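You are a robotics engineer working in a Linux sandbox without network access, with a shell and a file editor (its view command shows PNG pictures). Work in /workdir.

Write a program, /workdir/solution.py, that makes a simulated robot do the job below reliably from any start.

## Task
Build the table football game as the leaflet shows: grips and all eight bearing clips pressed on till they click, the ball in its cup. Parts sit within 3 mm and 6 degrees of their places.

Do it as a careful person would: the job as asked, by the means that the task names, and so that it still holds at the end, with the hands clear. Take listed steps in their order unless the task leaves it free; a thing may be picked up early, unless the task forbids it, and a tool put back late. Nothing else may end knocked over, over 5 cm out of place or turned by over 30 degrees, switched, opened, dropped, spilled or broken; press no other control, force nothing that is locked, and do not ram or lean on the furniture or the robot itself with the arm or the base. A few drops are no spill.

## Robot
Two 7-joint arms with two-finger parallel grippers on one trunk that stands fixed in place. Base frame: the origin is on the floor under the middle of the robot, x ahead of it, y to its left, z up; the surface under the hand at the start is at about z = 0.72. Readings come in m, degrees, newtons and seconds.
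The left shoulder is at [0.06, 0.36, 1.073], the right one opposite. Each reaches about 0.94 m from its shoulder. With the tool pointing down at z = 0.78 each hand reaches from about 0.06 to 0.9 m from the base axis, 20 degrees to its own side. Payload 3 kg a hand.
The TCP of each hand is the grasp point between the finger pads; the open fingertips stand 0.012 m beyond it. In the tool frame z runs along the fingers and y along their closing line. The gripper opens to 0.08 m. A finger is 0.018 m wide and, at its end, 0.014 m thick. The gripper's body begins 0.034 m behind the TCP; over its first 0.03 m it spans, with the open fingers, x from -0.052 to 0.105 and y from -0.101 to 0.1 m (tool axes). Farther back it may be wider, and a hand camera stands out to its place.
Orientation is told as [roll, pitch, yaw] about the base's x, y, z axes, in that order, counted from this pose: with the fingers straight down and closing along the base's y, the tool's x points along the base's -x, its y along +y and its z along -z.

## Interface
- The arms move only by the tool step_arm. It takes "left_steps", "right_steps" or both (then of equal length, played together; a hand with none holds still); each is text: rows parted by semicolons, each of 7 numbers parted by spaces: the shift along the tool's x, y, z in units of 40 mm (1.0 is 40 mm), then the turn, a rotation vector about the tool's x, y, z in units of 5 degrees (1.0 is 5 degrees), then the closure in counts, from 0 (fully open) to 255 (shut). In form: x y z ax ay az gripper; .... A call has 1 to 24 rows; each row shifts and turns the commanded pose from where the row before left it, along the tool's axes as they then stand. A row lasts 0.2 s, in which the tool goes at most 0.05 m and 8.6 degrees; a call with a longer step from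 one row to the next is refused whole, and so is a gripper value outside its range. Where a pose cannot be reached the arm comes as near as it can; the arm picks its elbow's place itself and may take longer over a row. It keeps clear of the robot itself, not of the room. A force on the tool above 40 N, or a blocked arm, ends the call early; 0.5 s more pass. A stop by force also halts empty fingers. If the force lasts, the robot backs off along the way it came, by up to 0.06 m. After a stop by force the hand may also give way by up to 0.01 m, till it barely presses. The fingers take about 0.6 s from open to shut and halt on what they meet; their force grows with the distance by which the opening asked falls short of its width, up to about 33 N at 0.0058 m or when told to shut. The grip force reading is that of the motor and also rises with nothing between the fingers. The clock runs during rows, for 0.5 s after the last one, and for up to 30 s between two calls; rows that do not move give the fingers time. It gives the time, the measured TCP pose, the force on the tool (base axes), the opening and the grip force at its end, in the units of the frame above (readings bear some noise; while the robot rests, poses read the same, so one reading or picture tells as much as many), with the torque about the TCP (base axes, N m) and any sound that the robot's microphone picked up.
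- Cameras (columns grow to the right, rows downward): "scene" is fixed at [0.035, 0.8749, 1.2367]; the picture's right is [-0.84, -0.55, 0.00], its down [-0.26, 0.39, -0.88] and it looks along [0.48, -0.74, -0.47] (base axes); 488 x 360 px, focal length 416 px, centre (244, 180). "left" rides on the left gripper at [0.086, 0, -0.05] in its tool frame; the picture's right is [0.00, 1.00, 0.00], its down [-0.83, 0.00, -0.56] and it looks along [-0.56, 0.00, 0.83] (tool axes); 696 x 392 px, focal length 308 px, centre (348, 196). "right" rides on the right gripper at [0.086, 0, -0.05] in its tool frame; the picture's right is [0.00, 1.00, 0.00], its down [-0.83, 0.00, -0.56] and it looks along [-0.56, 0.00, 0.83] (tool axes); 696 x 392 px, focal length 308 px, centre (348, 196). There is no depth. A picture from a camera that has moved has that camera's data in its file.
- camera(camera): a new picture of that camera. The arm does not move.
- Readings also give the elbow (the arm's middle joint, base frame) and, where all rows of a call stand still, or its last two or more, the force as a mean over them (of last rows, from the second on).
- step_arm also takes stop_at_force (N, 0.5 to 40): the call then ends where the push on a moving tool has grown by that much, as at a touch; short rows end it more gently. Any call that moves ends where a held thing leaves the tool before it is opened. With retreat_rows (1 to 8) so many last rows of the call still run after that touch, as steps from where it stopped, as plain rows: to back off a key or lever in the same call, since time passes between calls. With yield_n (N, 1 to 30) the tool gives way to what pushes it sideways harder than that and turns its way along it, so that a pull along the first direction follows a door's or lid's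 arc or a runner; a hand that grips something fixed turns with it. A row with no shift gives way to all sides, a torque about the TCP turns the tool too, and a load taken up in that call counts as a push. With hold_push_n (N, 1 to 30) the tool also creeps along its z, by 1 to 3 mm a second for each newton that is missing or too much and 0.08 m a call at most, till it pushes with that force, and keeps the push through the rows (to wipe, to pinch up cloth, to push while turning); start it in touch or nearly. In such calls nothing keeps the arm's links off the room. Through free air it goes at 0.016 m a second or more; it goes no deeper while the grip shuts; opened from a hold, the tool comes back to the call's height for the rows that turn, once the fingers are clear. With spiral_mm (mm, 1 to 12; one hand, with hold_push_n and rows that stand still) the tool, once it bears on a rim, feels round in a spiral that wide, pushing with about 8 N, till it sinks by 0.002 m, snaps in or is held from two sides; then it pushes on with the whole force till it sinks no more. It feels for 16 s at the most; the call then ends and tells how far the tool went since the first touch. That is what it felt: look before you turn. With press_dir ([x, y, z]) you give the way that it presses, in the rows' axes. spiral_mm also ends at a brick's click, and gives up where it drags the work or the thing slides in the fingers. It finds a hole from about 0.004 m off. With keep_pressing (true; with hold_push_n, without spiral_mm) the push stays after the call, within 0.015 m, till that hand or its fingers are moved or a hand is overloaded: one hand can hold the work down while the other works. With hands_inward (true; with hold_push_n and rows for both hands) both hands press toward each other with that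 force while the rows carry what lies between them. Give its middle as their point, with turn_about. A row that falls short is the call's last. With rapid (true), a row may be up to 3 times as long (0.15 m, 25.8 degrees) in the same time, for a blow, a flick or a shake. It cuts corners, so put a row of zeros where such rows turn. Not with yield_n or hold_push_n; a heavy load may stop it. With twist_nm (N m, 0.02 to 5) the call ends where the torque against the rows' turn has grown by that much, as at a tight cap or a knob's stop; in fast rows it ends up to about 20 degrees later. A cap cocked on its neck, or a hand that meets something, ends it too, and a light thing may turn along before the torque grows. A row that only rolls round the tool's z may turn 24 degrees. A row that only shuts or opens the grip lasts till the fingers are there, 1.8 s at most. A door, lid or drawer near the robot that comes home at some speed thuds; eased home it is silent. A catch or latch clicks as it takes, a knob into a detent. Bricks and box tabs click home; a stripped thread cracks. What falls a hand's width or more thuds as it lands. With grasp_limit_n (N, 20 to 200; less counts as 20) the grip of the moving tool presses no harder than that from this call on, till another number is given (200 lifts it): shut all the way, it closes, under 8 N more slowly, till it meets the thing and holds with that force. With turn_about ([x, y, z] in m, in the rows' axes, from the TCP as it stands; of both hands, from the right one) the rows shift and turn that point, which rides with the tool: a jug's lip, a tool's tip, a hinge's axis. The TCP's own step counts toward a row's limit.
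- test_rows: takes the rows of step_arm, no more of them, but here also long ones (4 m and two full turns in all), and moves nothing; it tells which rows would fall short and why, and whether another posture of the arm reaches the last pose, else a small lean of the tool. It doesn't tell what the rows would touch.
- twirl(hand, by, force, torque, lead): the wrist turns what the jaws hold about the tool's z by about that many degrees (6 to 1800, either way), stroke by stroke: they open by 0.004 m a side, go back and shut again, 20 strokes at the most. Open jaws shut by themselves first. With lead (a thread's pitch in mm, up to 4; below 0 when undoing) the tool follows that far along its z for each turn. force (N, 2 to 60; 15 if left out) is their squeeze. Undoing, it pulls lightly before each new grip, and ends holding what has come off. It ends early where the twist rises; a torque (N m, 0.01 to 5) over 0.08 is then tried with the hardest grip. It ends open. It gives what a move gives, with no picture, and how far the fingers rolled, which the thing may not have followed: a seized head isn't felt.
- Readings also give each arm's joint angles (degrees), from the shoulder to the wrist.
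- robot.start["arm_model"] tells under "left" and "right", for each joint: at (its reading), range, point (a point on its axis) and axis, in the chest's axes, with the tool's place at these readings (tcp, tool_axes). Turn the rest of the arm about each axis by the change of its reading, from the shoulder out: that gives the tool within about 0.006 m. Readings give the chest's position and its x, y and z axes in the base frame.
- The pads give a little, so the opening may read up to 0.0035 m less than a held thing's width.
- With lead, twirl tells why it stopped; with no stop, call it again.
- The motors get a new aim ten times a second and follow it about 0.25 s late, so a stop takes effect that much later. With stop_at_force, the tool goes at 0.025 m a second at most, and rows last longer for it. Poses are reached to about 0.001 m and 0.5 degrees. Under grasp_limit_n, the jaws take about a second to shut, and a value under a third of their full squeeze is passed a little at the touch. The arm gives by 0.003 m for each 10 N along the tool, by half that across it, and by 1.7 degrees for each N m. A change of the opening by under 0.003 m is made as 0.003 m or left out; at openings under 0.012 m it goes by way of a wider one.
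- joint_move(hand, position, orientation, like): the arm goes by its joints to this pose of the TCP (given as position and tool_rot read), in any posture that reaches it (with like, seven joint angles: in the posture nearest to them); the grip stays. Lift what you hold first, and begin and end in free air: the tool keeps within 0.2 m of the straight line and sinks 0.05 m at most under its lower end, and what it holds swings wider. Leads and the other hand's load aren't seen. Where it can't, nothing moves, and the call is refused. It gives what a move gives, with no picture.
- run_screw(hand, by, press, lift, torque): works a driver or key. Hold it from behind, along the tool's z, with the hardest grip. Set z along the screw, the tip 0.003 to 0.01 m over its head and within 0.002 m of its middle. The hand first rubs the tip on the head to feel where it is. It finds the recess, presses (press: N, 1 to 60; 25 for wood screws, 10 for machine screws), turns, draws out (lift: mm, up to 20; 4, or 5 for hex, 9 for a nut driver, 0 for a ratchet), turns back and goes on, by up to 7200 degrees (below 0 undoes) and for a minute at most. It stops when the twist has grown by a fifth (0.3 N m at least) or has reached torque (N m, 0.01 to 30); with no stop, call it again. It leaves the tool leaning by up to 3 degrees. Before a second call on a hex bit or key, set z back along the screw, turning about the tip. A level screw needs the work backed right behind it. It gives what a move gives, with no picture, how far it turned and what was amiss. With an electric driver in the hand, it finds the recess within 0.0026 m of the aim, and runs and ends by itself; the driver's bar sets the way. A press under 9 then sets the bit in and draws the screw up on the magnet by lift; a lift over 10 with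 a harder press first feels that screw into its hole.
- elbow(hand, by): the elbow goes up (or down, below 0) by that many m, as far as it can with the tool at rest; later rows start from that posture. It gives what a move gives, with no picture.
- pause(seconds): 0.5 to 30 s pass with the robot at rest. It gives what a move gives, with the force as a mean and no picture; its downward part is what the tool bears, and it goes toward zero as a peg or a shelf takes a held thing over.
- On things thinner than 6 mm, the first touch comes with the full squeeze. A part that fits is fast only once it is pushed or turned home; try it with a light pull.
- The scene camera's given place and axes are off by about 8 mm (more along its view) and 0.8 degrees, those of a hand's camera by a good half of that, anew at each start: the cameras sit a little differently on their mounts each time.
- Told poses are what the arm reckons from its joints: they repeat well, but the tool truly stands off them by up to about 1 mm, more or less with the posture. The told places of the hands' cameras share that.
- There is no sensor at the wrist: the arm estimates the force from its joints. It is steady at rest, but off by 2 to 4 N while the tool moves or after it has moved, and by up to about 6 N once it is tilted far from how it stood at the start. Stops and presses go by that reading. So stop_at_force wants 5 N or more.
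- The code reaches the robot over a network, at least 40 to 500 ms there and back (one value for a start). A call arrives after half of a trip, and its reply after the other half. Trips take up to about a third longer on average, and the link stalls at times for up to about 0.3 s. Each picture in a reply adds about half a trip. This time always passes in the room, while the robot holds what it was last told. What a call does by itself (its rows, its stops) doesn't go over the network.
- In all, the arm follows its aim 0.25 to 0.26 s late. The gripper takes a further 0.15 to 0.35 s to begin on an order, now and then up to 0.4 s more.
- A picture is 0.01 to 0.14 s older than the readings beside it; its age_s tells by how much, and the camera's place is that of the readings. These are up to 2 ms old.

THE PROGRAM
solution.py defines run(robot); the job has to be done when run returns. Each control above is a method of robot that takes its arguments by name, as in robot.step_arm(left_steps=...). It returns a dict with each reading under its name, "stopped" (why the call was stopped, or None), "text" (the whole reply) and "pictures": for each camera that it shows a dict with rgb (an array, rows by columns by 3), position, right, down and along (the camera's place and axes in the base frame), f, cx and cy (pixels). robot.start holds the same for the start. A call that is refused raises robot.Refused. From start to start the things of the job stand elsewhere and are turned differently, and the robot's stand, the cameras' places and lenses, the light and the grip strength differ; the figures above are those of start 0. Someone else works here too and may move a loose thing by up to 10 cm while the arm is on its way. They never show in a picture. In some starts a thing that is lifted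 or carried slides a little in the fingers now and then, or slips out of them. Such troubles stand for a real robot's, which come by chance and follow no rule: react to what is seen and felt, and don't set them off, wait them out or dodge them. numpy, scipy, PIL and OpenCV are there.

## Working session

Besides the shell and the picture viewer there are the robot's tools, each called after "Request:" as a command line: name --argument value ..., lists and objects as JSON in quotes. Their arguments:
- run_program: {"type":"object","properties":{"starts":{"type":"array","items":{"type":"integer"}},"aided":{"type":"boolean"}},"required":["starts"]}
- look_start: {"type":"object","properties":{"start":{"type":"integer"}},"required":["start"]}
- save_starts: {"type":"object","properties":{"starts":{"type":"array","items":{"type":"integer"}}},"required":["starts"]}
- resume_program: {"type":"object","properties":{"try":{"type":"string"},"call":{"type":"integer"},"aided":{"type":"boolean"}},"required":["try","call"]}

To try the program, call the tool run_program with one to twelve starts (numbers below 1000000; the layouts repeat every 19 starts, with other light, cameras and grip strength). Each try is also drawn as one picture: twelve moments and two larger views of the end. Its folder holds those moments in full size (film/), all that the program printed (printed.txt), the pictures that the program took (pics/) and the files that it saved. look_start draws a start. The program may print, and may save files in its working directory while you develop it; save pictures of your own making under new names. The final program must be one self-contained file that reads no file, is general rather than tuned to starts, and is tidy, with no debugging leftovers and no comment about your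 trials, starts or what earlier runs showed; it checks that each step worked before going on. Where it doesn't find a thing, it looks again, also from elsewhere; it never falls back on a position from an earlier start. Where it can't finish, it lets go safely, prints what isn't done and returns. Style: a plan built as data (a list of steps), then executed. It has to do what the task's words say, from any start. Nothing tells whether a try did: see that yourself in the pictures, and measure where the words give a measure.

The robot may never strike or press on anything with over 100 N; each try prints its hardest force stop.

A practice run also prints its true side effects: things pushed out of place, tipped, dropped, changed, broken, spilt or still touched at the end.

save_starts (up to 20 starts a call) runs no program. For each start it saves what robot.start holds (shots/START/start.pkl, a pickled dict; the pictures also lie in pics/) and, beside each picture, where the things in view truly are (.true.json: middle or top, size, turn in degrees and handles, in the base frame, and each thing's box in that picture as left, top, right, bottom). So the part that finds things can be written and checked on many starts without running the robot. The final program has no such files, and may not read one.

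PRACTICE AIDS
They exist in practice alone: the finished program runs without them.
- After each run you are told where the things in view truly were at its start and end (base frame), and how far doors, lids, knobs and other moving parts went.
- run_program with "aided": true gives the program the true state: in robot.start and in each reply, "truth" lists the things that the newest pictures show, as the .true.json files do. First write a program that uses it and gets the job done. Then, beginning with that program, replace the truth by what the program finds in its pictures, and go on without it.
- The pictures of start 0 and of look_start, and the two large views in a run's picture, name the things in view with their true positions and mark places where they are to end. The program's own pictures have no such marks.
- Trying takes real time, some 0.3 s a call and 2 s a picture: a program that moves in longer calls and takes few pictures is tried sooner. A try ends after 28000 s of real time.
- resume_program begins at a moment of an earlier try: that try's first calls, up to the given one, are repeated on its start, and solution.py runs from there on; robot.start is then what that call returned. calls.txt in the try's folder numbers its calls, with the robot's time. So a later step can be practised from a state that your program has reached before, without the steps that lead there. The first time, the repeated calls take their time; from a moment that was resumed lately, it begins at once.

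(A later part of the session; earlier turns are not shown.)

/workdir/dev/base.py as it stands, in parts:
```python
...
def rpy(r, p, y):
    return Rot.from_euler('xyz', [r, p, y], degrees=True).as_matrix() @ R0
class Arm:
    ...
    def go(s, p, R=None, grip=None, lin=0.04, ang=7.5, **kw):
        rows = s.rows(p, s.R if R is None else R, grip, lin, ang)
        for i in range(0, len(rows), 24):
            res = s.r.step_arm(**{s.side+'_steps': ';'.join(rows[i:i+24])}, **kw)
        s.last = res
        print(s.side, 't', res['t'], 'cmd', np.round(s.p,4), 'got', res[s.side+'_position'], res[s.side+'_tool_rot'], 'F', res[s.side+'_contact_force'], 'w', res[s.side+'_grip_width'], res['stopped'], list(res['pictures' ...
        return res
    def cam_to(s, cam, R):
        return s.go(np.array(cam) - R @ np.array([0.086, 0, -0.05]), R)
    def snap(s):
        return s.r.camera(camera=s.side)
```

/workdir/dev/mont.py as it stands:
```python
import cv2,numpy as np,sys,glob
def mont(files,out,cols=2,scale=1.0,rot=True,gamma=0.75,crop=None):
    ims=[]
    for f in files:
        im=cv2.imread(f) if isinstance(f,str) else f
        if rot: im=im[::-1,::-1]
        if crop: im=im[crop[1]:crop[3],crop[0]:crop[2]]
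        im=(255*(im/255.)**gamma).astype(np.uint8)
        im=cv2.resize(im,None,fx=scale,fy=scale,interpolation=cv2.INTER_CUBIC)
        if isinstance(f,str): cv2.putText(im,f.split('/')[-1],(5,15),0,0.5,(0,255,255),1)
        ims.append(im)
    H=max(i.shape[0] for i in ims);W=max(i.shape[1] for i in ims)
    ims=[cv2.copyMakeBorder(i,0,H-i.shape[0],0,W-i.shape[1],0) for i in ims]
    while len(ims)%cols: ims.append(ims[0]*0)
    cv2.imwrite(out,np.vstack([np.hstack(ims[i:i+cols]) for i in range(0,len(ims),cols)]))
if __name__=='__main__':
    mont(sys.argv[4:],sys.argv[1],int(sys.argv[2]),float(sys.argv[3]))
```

View /workdir/tmp/a.png

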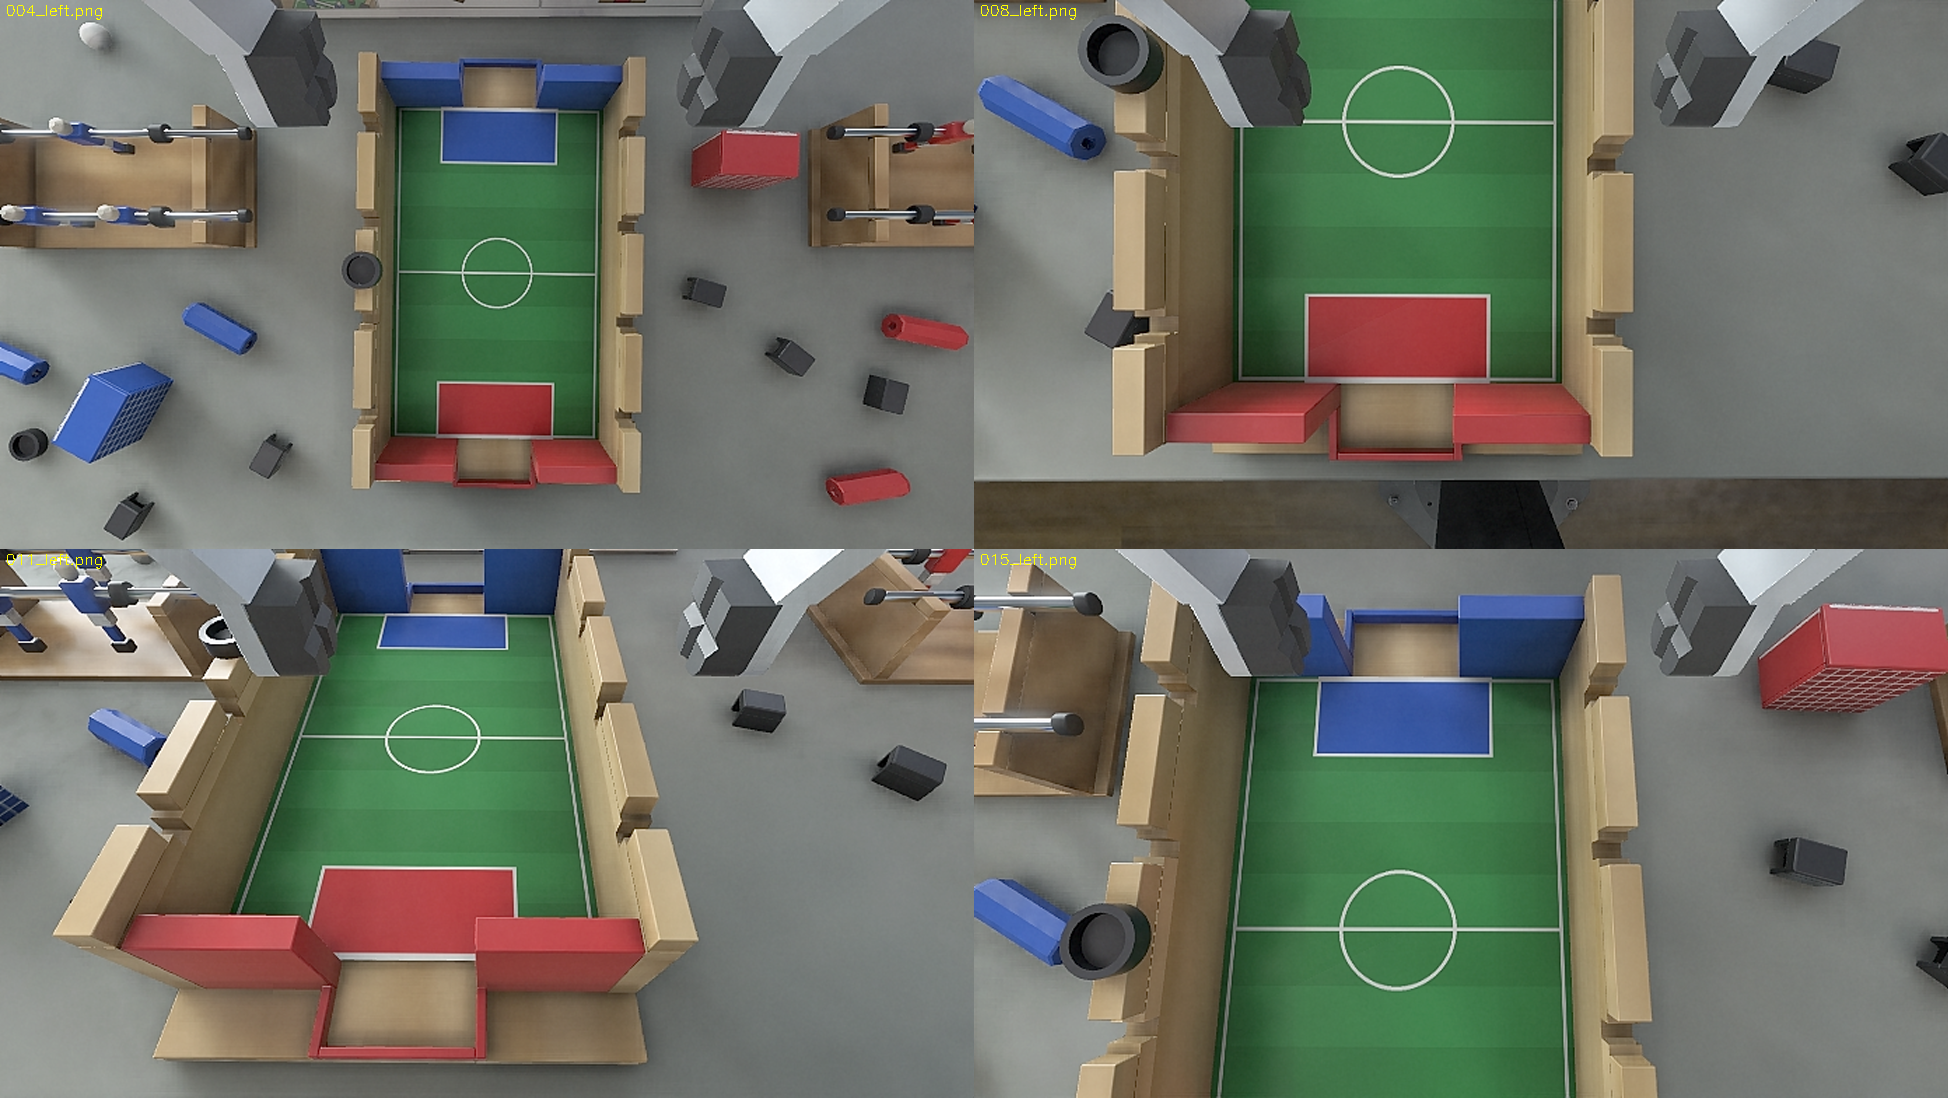

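View /workdir/tmp/b.png

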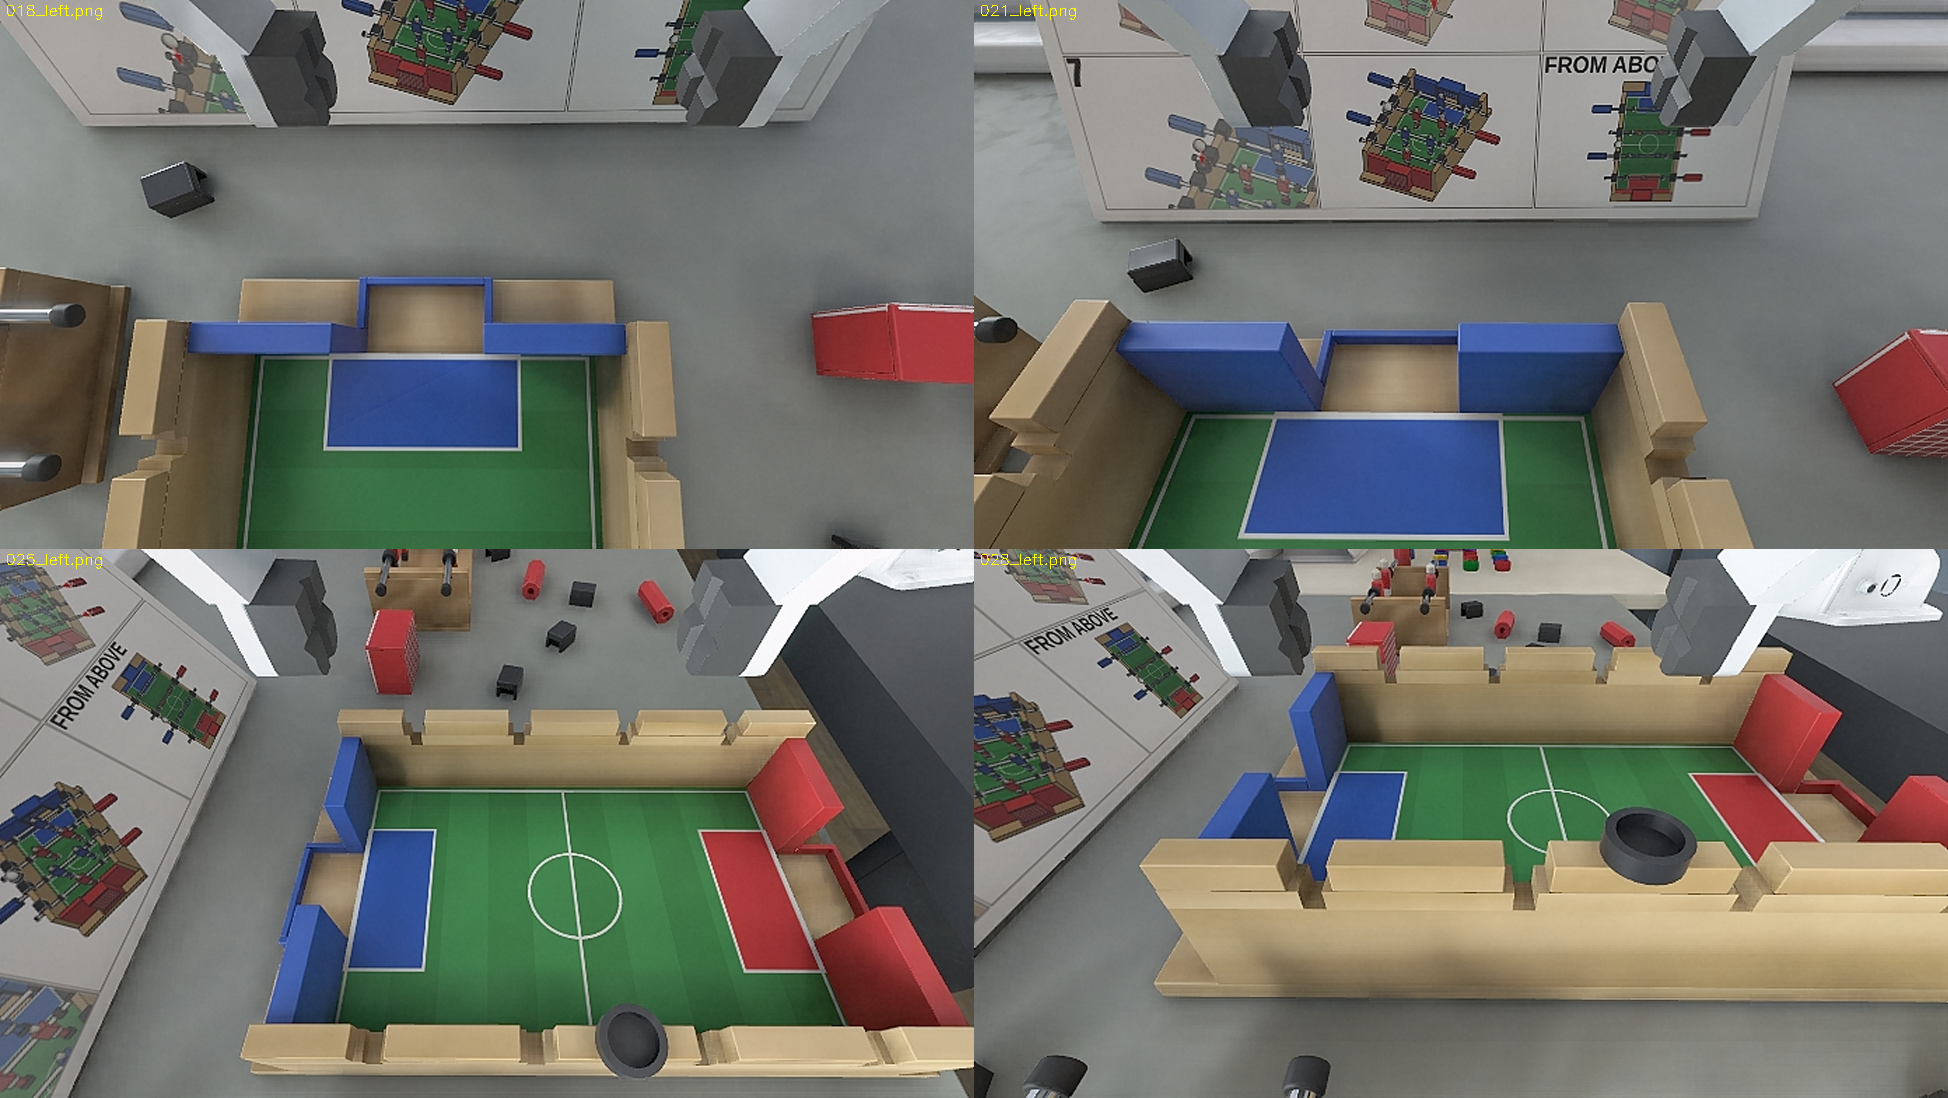

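View /workdir/tmp/c.png

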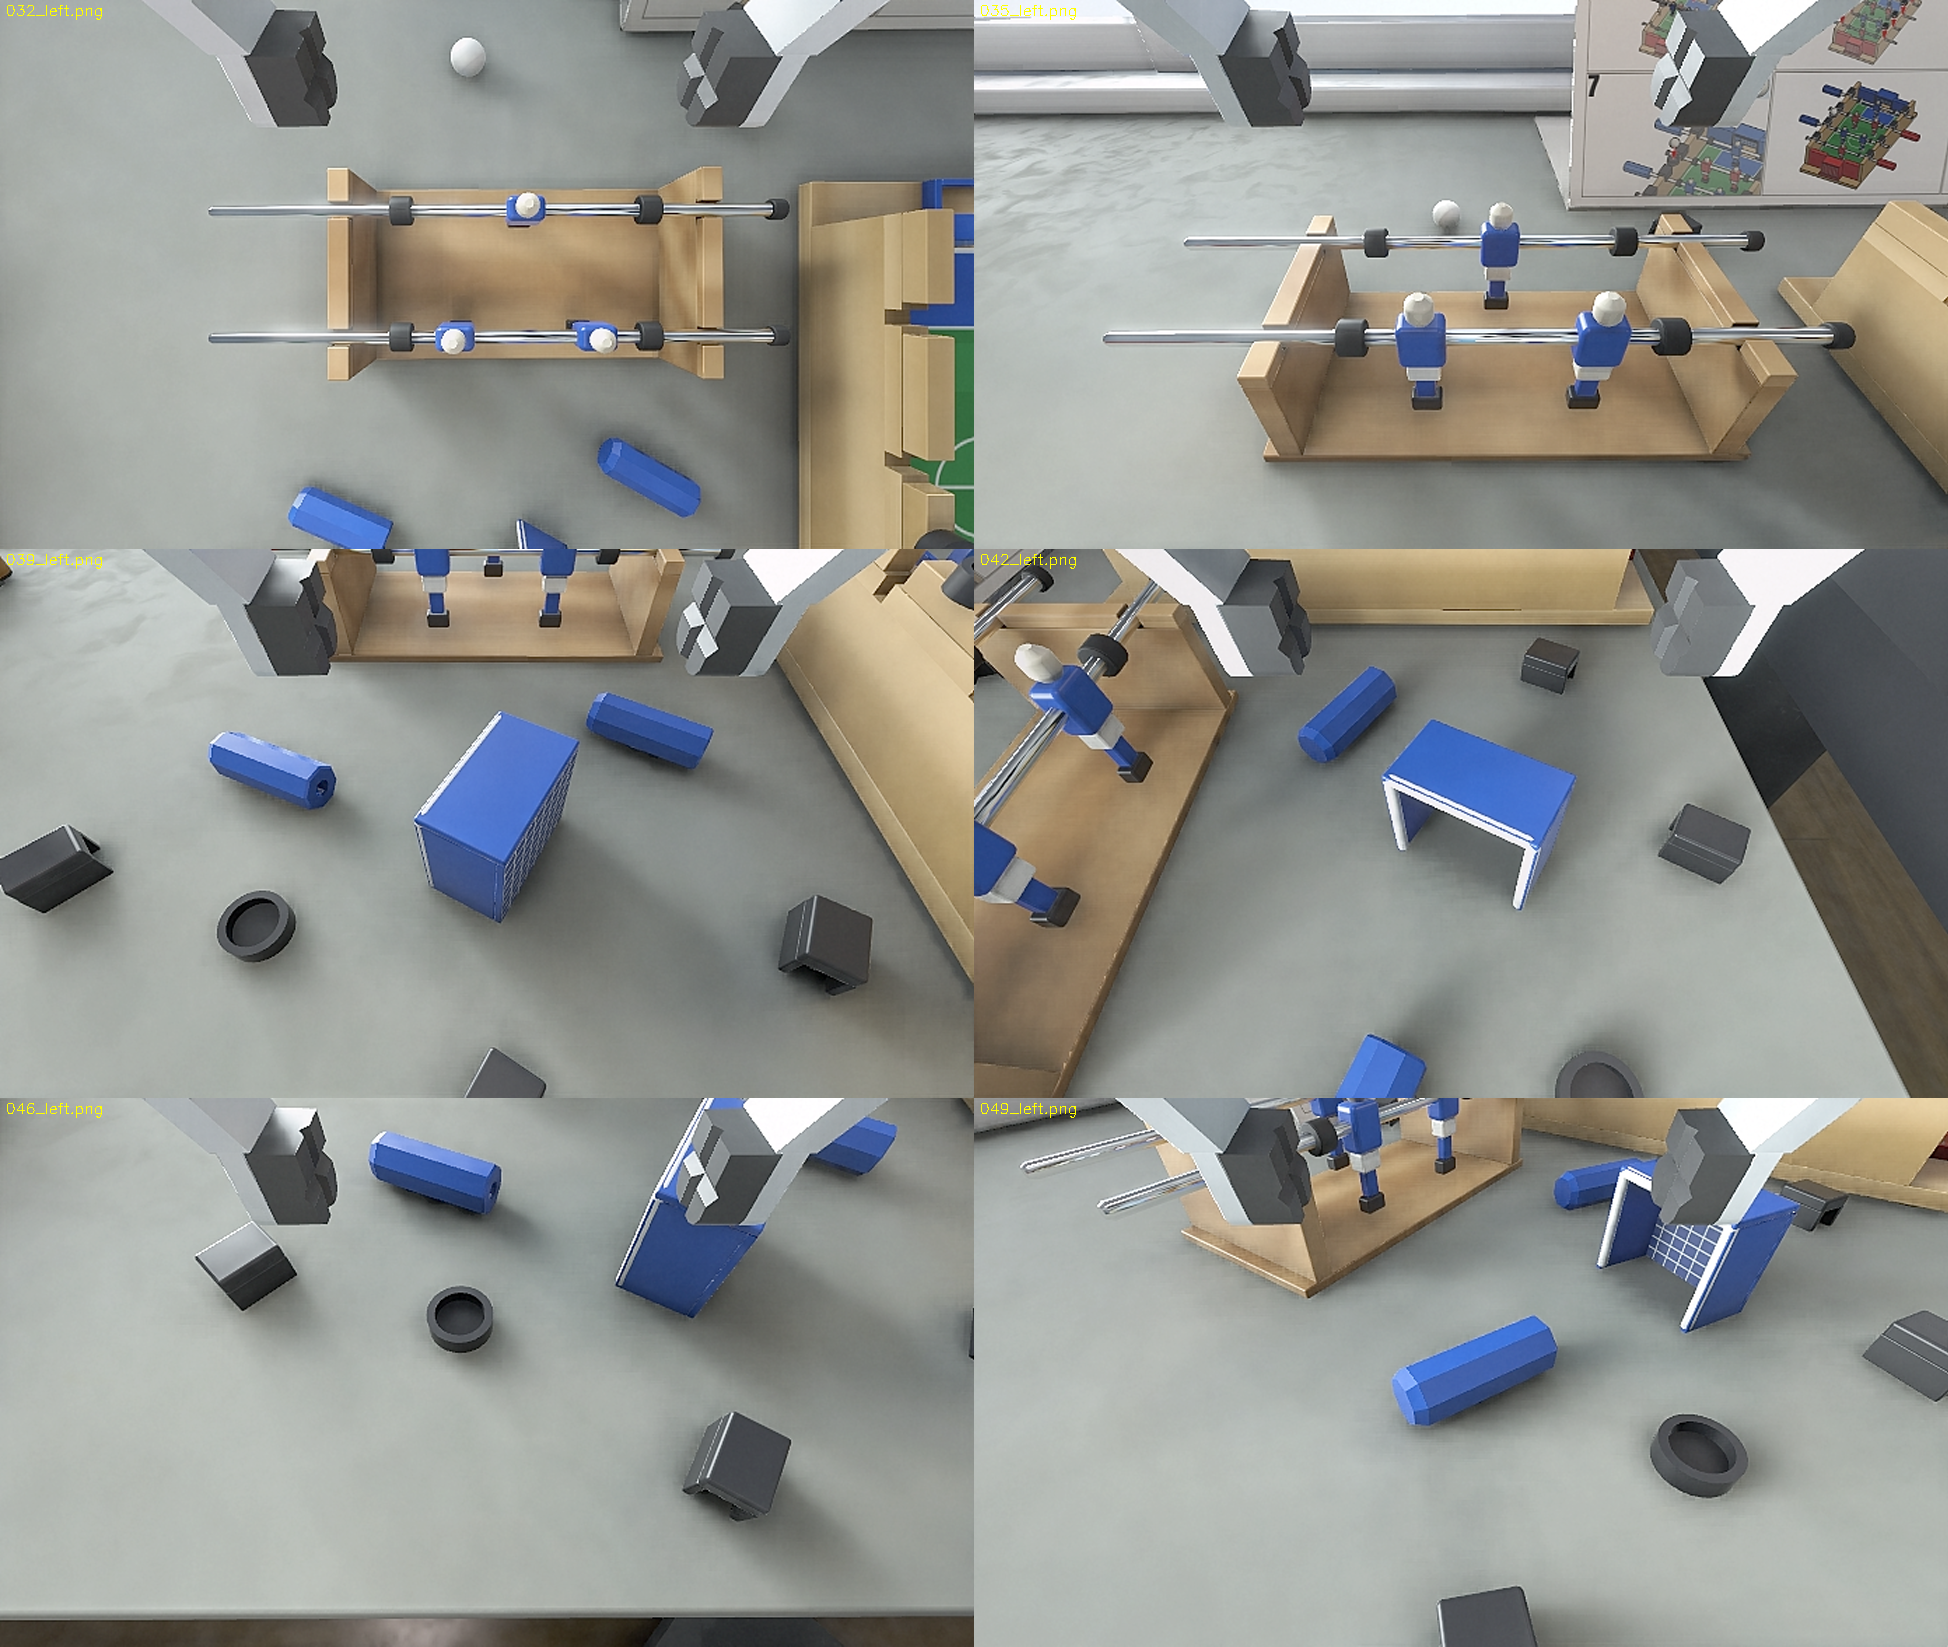

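```bash
cd /workdir; cat > dev/base2.py <<'EOF'
from base import *
def look(A, target, dist, yaw, elev, roll=0):
    R = Rot.from_euler('z', yaw, degrees=True).as_matrix() @ rpy(roll, 34-elev, 0)
    al = R @ np.array([-0.56, 0, 0.828])
    A.cam_to(np.array(target) - dist*al, R)
    return still(A)
LOG=[]
def still(A, g=None):
    if g is not None: A.grip=g
    r=A.r.step_arm(**{A.side+'_steps': ';'.join(['0 0 0 0 0 0 %d' % A.grip]*(2 if g is None else 6))})
    c=A.snap()
    LOG.append((A.side,{k:v for k,v in r.items() if k!='pictures'},c['pictures'][A.side],c.get('truth')))
    pickle.dump(LOG,open('log.pkl','wb'))
    return c
EOF
cat > solution.py <<'EOF'
import sys; sys.path.insert(0,'/workdir/dev')
from base2 import *
import io, contextlib
def run(robot):
    L = Arm(robot, 'left'); Rr = Arm(robot, 'right')
    Rr.go([0.45, -0.4, 1.05])
    look(L, [0.498, 0.045, 0.76], 0.33, 0, 0)   #0
    look(L, [0.37, 0.045, 0.76], 0.2, 0, 0)     #1
    c=look(L, [0.45, 0.085, 0.76], 0.33, 0, 0)    #2
    f=[t for t in c['truth'] if 'frame' in t['name']][0]; print(f)
    C=np.array(f['centre'])
    look(L, C, 0.28, -90, 10) #3
    look(L, C, 0.28, -170, 25) #4
    look(L, C, 0.28, -45, 45) #5
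    look(L, C, 0.28, 50, 34) #6
    look(L, C+[-0.12,0,0], 0.17, 0, 10) #7
    look(L, C+[0.13,0,0], 0.17, 0, 10) #8
    look(L, C+[0.13,0,0], 0.17, -90, 30) #9
    look(L, C+[-0.034,0.085,0.03], 0.14, -90, 0) #10
    look(L, C+[-0.034,0.085,0.03], 0.13, -90, 75) #11
    look(L, C+[-0.034,-0.085,0.03], 0.13, -90, 65) #12
    look(L, C+[-0.05,0.085,0.03], 0.13, 0, 50) #13
    look(L, [0.5,0.5,0.72], 0.3, 0, 0) #14
    look(L, [0.55,0.62,0.72], 0.2, 0, 34) #15
    for g in (64,128,192,255,0): still(L,g) #16-20
    L.go([0.5,0.3,1.0],rpy(0,0,0))
    # right hand: parts
    look(Rr, [0.482,-0.132,0.729], 0.13, 74, 65) #21
    look(Rr, [0.482,-0.132,0.729], 0.16, 74, 20) #22
    look(Rr, [0.488,-0.389,0.729], 0.125, 119-90+90, 72) #23
    look(Rr, [0.488,-0.389,0.729], 0.125, 29, 72) #24
    look(Rr, [0.448,-0.315,0.73], 0.14, 0, 20) #25
    Rr.go(Rr.p+[0,0,0.1])
    look(Rr, [0.448,-0.29,0.73], 0.14, -80, 50) #26
    Rr.go(Rr.p+[0,0,0.1])
    look(Rr, [0.57,-0.338,0.78], 0.2, 0, 0) #27
    look(Rr, [0.54,-0.338,0.77], 0.17, 0, 70) #28
    Rr.go(Rr.p+[0,0,0.1])
    look(Rr, [0.57,-0.4,0.78], 0.16, 90, 50) #29
    # look at left hand
    Rr.go([0.45,-0.25,1.05],rpy(0,0,90))
    L.go([0.5,0.1,1.0],rpy(0,0,0))
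    look(Rr,[0.5,0.1,1.03],0.33,90,88) #30
    L.go([0.5,0.1,1.0],rpy(0,0,-90)); still(Rr) #31
    L.go([0.5,0.1,1.0],rpy(0,0,-90),grip=255); still(Rr) #32
    L.go([0.5,0.1,1.0],rpy(0,-60,-90)); still(Rr) #33
EOF
```

```text
(no output)
```

Request:
run_program --starts '[0]' --aided true

```text
start 0: the program ran to its end; ended at 130 s after 104 calls; force stops 2, the hardest at 50 N; side effects: none; picture: runs/005_start0/film.png
truly, at the start (base frame, m): table football frame middle [0.498, 0.045, 0.763], turned -91.0 degrees; keeper rod middle [0.54, -0.338, 0.763], turned 90.0 degrees; striker rod middle [0.6, -0.338, 0.763], turned -90.0 degrees; red goal middle [0.587, -0.155, 0.744], turned 88.0 degrees; striker rod middle [0.54, 0.358, 0.763], turned 90.0 degrees; keeper rod middle [0.6, 0.358, 0.763], turned -90.0 degrees; blue goal middle [0.391, 0.344, 0.744], turned 151.0 degrees; game ball middle [0.695, 0.374, 0.73], turned 124.0 degrees; rod grip middle [0.448, -0.315, 0.73], turned 137.0 degrees; rod grip middle [0.32, -0.267, 0.73], turned 157.0 degrees; bearing clip middle [0.428, -0.203, 0.729], turned -38.0 degrees; bearing clip middle [0.482, -0.132, 0.729], turned 164.0 degrees; bearing clip middle [0.396, -0.283, 0.729], turned -104.0 degrees; bearing clip middle [0.488, -0.389, 0.729], turned -61.0 degrees; rod grip middle [0.453, 0.271, 0.73], turned -61.0 degrees; rod grip middle [0.427, 0.448, 0.73], turned -55.0 degrees
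truly, at the end (base frame, m): table football frame middle [0.499, 0.042, 0.763], turned -90.0 degrees; striker rod middle [0.54, 0.358, 0.763], turned 90.0 degrees; keeper rod middle [0.6, 0.358, 0.763], turned -90.0 degrees; blue goal middle [0.391, 0.344, 0.744], turned 151.0 degrees; game ball middle [0.695, 0.374, 0.73], turned 124.0 degrees; rod grip middle [0.453, 0.271, 0.73], turned -61.0 degrees; rod grip middle [0.427, 0.448, 0.73], turned -55.0 degrees; bearing clip middle [0.673, 0.22, 0.729], turned 23.0 degrees; bearing clip middle [0.377, 0.519, 0.729], turned -136.0 degrees; bearing clip middle [0.297, 0.347, 0.729], turned 58.0 degrees; table football leaflet middle [0.811, 0.073, 0.853], turned -90.0 degrees
0.7851] [-0.1, -31.2, 73.9] F [0.7, -1.8, 0.2] w 0.0799 None []
right t 79.1 cmd [ 0.4865 -0.1162  0.8099] got [0.4861, -0.1165, 0.8108] [-0.1, 14.2, 73.9] F [0.1, 1.3, -0.9] w 0.0799 None []
right t 82.0 cmd [ 0.4979 -0.4068  0.781 ] got [0.4923, -0.2639, 0.7955] [5.3, -12.4, 96.3] F [0.4, -1.7, -0.3] w 0.0799 stopped in row 7 (right hand): the force on the tool passed its limit at 40 N (the readings are from after the stop); the commanded pose is now the measured one []
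right t 86.2 cmd [ 0.4702 -0.3989  0.781 ] got [0.4696, -0.2482, 0.7891] [-29.5, -29.3, 25.0] F [-0.6, 0.0, 0.0] w 0.0799 None []
right t 90.7 cmd [ 0.4713 -0.315   0.7921] got [0.4997, -0.174, 0.7641] [-25.1, 5.1, -24.9] F [-0.5, -0.7, 0.8] w 0.0799 None []
right t 93.0 cmd [ 0.4713 -0.315   0.8921] got [0.5023, -0.13, 0.8532] [-24.9, 5.1, -24.8] F [1.1, -0.1, -0.2] w 0.0799 None []
right t 96.2 cmd [ 0.4461 -0.2793  0.7955] got [0.4898, -0.1305, 0.7587] [1.5, -39.3, -97.4] F [0.5, 2.2, 2.5] w 0.0799 stopped in row 12 (right hand): the force on the tool passed its limit at 50 N (the readings are from after the stop); the commanded pose is now the measured one []
right t 98.5 cmd [ 0.4461 -0.2793  0.8955] got [0.4937, -0.0909, 0.8507] [1.4, -39.5, -97.3] F [-0.7, 2.1, -0.6] w 0.0799 None []
right t 101.6 cmd [ 0.6131 -0.338   0.8904] got [0.6364, -0.1887, 0.8829] [-25.8, 26.2, -29.7] F [-0.4, -0.9, -0.7] w 0.0799 None []
right t 105.3 cmd [ 0.4792 -0.338   0.838 ] got [0.5061, -0.1747, 0.8234] [-29.4, -37.7, 1.1] F [-0.2, 1.3, 0.4] w 0.0799 None []
right t 107.7 cmd [ 0.4792 -0.338   0.938 ] got [0.5093, -0.1337, 0.9162] [-29.4, -37.5, 1.1] F [0.6, 0.4, -1.1] w 0.0799 None []
right t 110.8 cmd [ 0.57   -0.4262  0.8583] got [0.5697, -0.268, 0.8834] [-4.7, 6.9, 73.8] F [0.4, 0.3, -0.6] w 0.0799 None []
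right t 114.2 cmd [ 0.45 -0.25  1.05] got [0.5098, -0.0047, 0.9806] [-5.2, 23.2, 72.0] F [0.5, 1.5, -0.4] w 0.0799 None []
left t 116.0 cmd [0.5 0.1 1. ] got [0.5001, 0.2086, 0.9998] [0.2, 0.1, -0.3] F [-1.4, 0.0, 0.2] w 0.0799 None []
right t 118.4 cmd [ 0.5    -0.1387  1.0813] got [0.591, 0.0921, 0.9704] [-5.6, -30.7, 77.0] F [-0.1, -1.8, -1.1] w 0.0799 None []
left t 122.5 cmd [0.5 0.1 1. ] got [0.5, 0.2081, 1.0001] [0.2, 0.2, -90.5] F [-0.5, 0.3, -0.2] w 0.0799 None []
left t 125.4 cmd [0.5 0.1 1. ] got [0.5001, 0.2085, 1.0] [0.2, 0.2, -90.3] F [-0.5, 0.0, -0.3] w 0.0 None []
left t 128.7 cmd [0.5 0.1 1. ] got [0.5001, 0.2086, 1.0003] [-0.1, -59.8, -90.4] F [0.7, 1.3, -1.3] w 0.0 None []
```

```bash
cd /workdir; ls runs
```

```text
002_start1
003_start0
004_start0
005_start0
```

```bash
cd /workdir; cut -c1-150 runs/005_start0/printed.txt | head -24; python3 -c "
import pickle,sys; sys.path.insert(0,'dev')
from mont import *
L=pickle.load(open('runs/005_start0/log.pkl','rb'))
for i,l in enumerate(L[:22]): print(i,[ (t['centre'],t['yaw']) for t in l[3] if 'frame' in t['name']], end=' ')
mont([l[2]['rgb'][:,:,::-1].copy() for l in L[9:14]]+[L[21][2]['rgb'][:,:,::-1].copy()],'tmp/a.png',2,1.4)
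"
```

```text
right t 1.8 cmd [ 0.45 -0.4   1.05] got [0.4496, -0.4011, 1.0504] [0.2, 0.0, 0.1] F [-0.2, 0.9, -1.4] w 0.0799 None []
left t 3.8 cmd [0.5409 0.045  1.0003] got [0.5407, 0.045, 1.0002] [0.2, 34.2, 0.0] F [-2.2, -0.3, 1.3] w 0.0799 None []
left t 6.4 cmd [0.4131 0.045  0.8704] got [0.4131, 0.0456, 0.8704] [0.1, 34.2, 0.0] F [-0.6, 0.2, 0.3] w 0.0799 None []
left t 9.1 cmd [0.4929 0.085  1.0003] got [0.4926, 0.0852, 1.0008] [0.1, 34.1, 0.0] F [-2.4, 1.5, 0.4] w 0.0799 None []
{'name': 'table football frame', 'centre': [0.498, 0.045, 0.763], 'size': [0.201, 0.346, 0.086], 'yaw': -91.0, 'tilt': 0, 'foot_top_z': [0.72, 0.806]}
left t 13.3 cmd [0.498  0.0357 0.9579] got [0.4974, 0.0359, 0.9589] [0.2, 24.1, -90.1] F [-2.2, -0.2, 0.6] w 0.0799 None []
left t 17.2 cmd [0.5389 0.0522 0.9537] got [0.539, 0.0524, 0.9535] [0.0, 9.1, -170.0] F [-0.9, 0.5, 0.4] w 0.0799 None []
left t 22.3 cmd [0.4243 0.1187 0.928 ] got [0.4239, 0.1192, 0.9287] [0.2, -11.2, -44.9] F [-0.2, -0.1, -1.0] w 0.0799 None []
left t 26.6 cmd [ 0.4525 -0.0092  0.9448] got [0.4523, -0.0088, 0.9452] [0.0, -0.1, 50.1] F [-0.9, -0.2, -1.1] w 0.0799 None []
left t 29.9 cmd [0.4065 0.045  0.8497] got [0.4061, 0.0459, 0.8495] [0.0, 24.1, -0.4] F [-0.9, 0.2, -0.1] w 0.0799 None []
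left t 32.9 cmd [0.6565 0.045  0.8497] got [0.6563, 0.0454, 0.8497] [0.1, 24.2, -0.1] F [-2.6, 0.2, 0.0] w 0.0799 None []
left t 37.2 cmd [0.628  0.0478 0.8542] got [0.6278, 0.0479, 0.8543] [0.0, 3.9, -90.2] F [-0.8, -0.5, -0.4] w 0.0799 None []
left t 40.0 cmd [0.464  0.0868 0.8434] got [0.464, 0.0879, 0.8442] [0.4, 33.7, -89.9] F [-1.1, -0.4, 0.2] w 0.0799 None []
left t 43.7 cmd [0.464  0.1579 0.8452] got [0.4636, 0.1577, 0.8456] [0.2, -41.2, -90.5] F [-0.2, 0.1, -1.1] w 0.0799 None []
left t 46.4 cmd [ 0.464  -0.0216  0.8492] got [0.4632, -0.0215, 0.8505] [-0.2, -31.1, -90.1] F [-0.8, -0.1, -0.8] w 0.0799 None []
left t 50.7 cmd [0.4448 0.13   0.852 ] got [0.4445, 0.1311, 0.8524] [-0.3, -15.9, 0.1] F [-1.1, -2.1, -0.2] w 0.0799 None []
left t 54.6 cmd [0.543  0.5    0.9303] got [0.5435, 0.5001, 0.931] [0.0, 34.1, -0.2] F [-0.7, 0.7, 0.5] w 0.0799 None []
left t 57.3 cmd [0.524  0.62   0.8356] got [0.5257, 0.6193, 0.8371] [0.1, 0.1, -0.3] F [-1.1, -0.5, -0.1] w 0.0799 None []
left t 73.2 cmd [0.5 0.3 1. ] got [0.5007, 0.3007, 1.0002] [0.4, 0.0, -0.2] F [-2.0, 0.4, -0.2] w 0.0799 None []
right t 76.0 cmd [ 0.4769 -0.1497  0.7852] got [0.4763, -0.1489, 0.7851] [-0.1, -31.2, 73.9] F [0.7, -1.8, 0.2] w 0.0799 None []
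right t 79.1 cmd [ 0.4865 -0.1162  0.8099] got [0.4861, -0.1165, 0.8108] [-0.1, 14.2, 73.9] F [0.1, 1.3, -0.9] w 0.0799 None []
right t 82.0 cmd [ 0.4979 -0.4068  0.781 ] got [0.4923, -0.2639, 0.7955] [5.3, -12.4, 96.3] F [0.4, -1.7, -0.3] w 0.0799 stopped in row 7 (right hand)
right t 86.2 cmd [ 0.4702 -0.3989  0.781 ] got [0.4696, -0.2482, 0.7891] [-29.5, -29.3, 25.0] F [-0.6, 0.0, 0.0] w 0.0799 None []
right t 90.7 cmd [ 0.4713 -0.315   0.7921] got [0.4997, -0.174, 0.7641] [-25.1, 5.1, -24.9] F [-0.5, -0.7, 0.8] w 0.0799 None []
0 [([0.498, 0.045, 0.763], -91.0)] 1 [([0.498, 0.045, 0.763], -91.0)] 2 [([0.498, 0.045, 0.763], -91.0)] 3 [([0.498, 0.045, 0.763], -91.0)] 4 [([0.498, 0.045, 0.763], -91.0)] 5 [([0.498, 0.045, 0.763], -91.0)] 6 [([0.498, 0.045, 0.763], -91.0)] 7 [([0.498, 0.045, 0.763], -91.0)] 8 [([0.498, 0.045, 0.763], -91.0)] 9 [([0.498, 0.045, 0.763], -91.0)] 10 [([0.498, 0.045, 0.763], -91.0)] 11 [([0.498, 0.045, 0.763], -91.0)] 12 [([0.498, 0.045, 0.763], -91.0)] 13 [([0.498, 0.045, 0.763], -91.0)] 14 [([0.498, 0.045, 0.763], -91.0)] 15 [([0.498, 0.045, 0.763], -91.0)] 16 [([0.498, 0.045, 0.763], -91.0)] 17 [([0.498, 0.045, 0.763], -91.0)] 18 [([0.498, 0.045, 0.763], -91.0)] 19 [([0.498, 0.045, 0.763], -91.0)] 20 [([0.498, 0.045, 0.763], -91.0)] 21 [([0.498, 0.045, 0.763], -91.0)] 
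```

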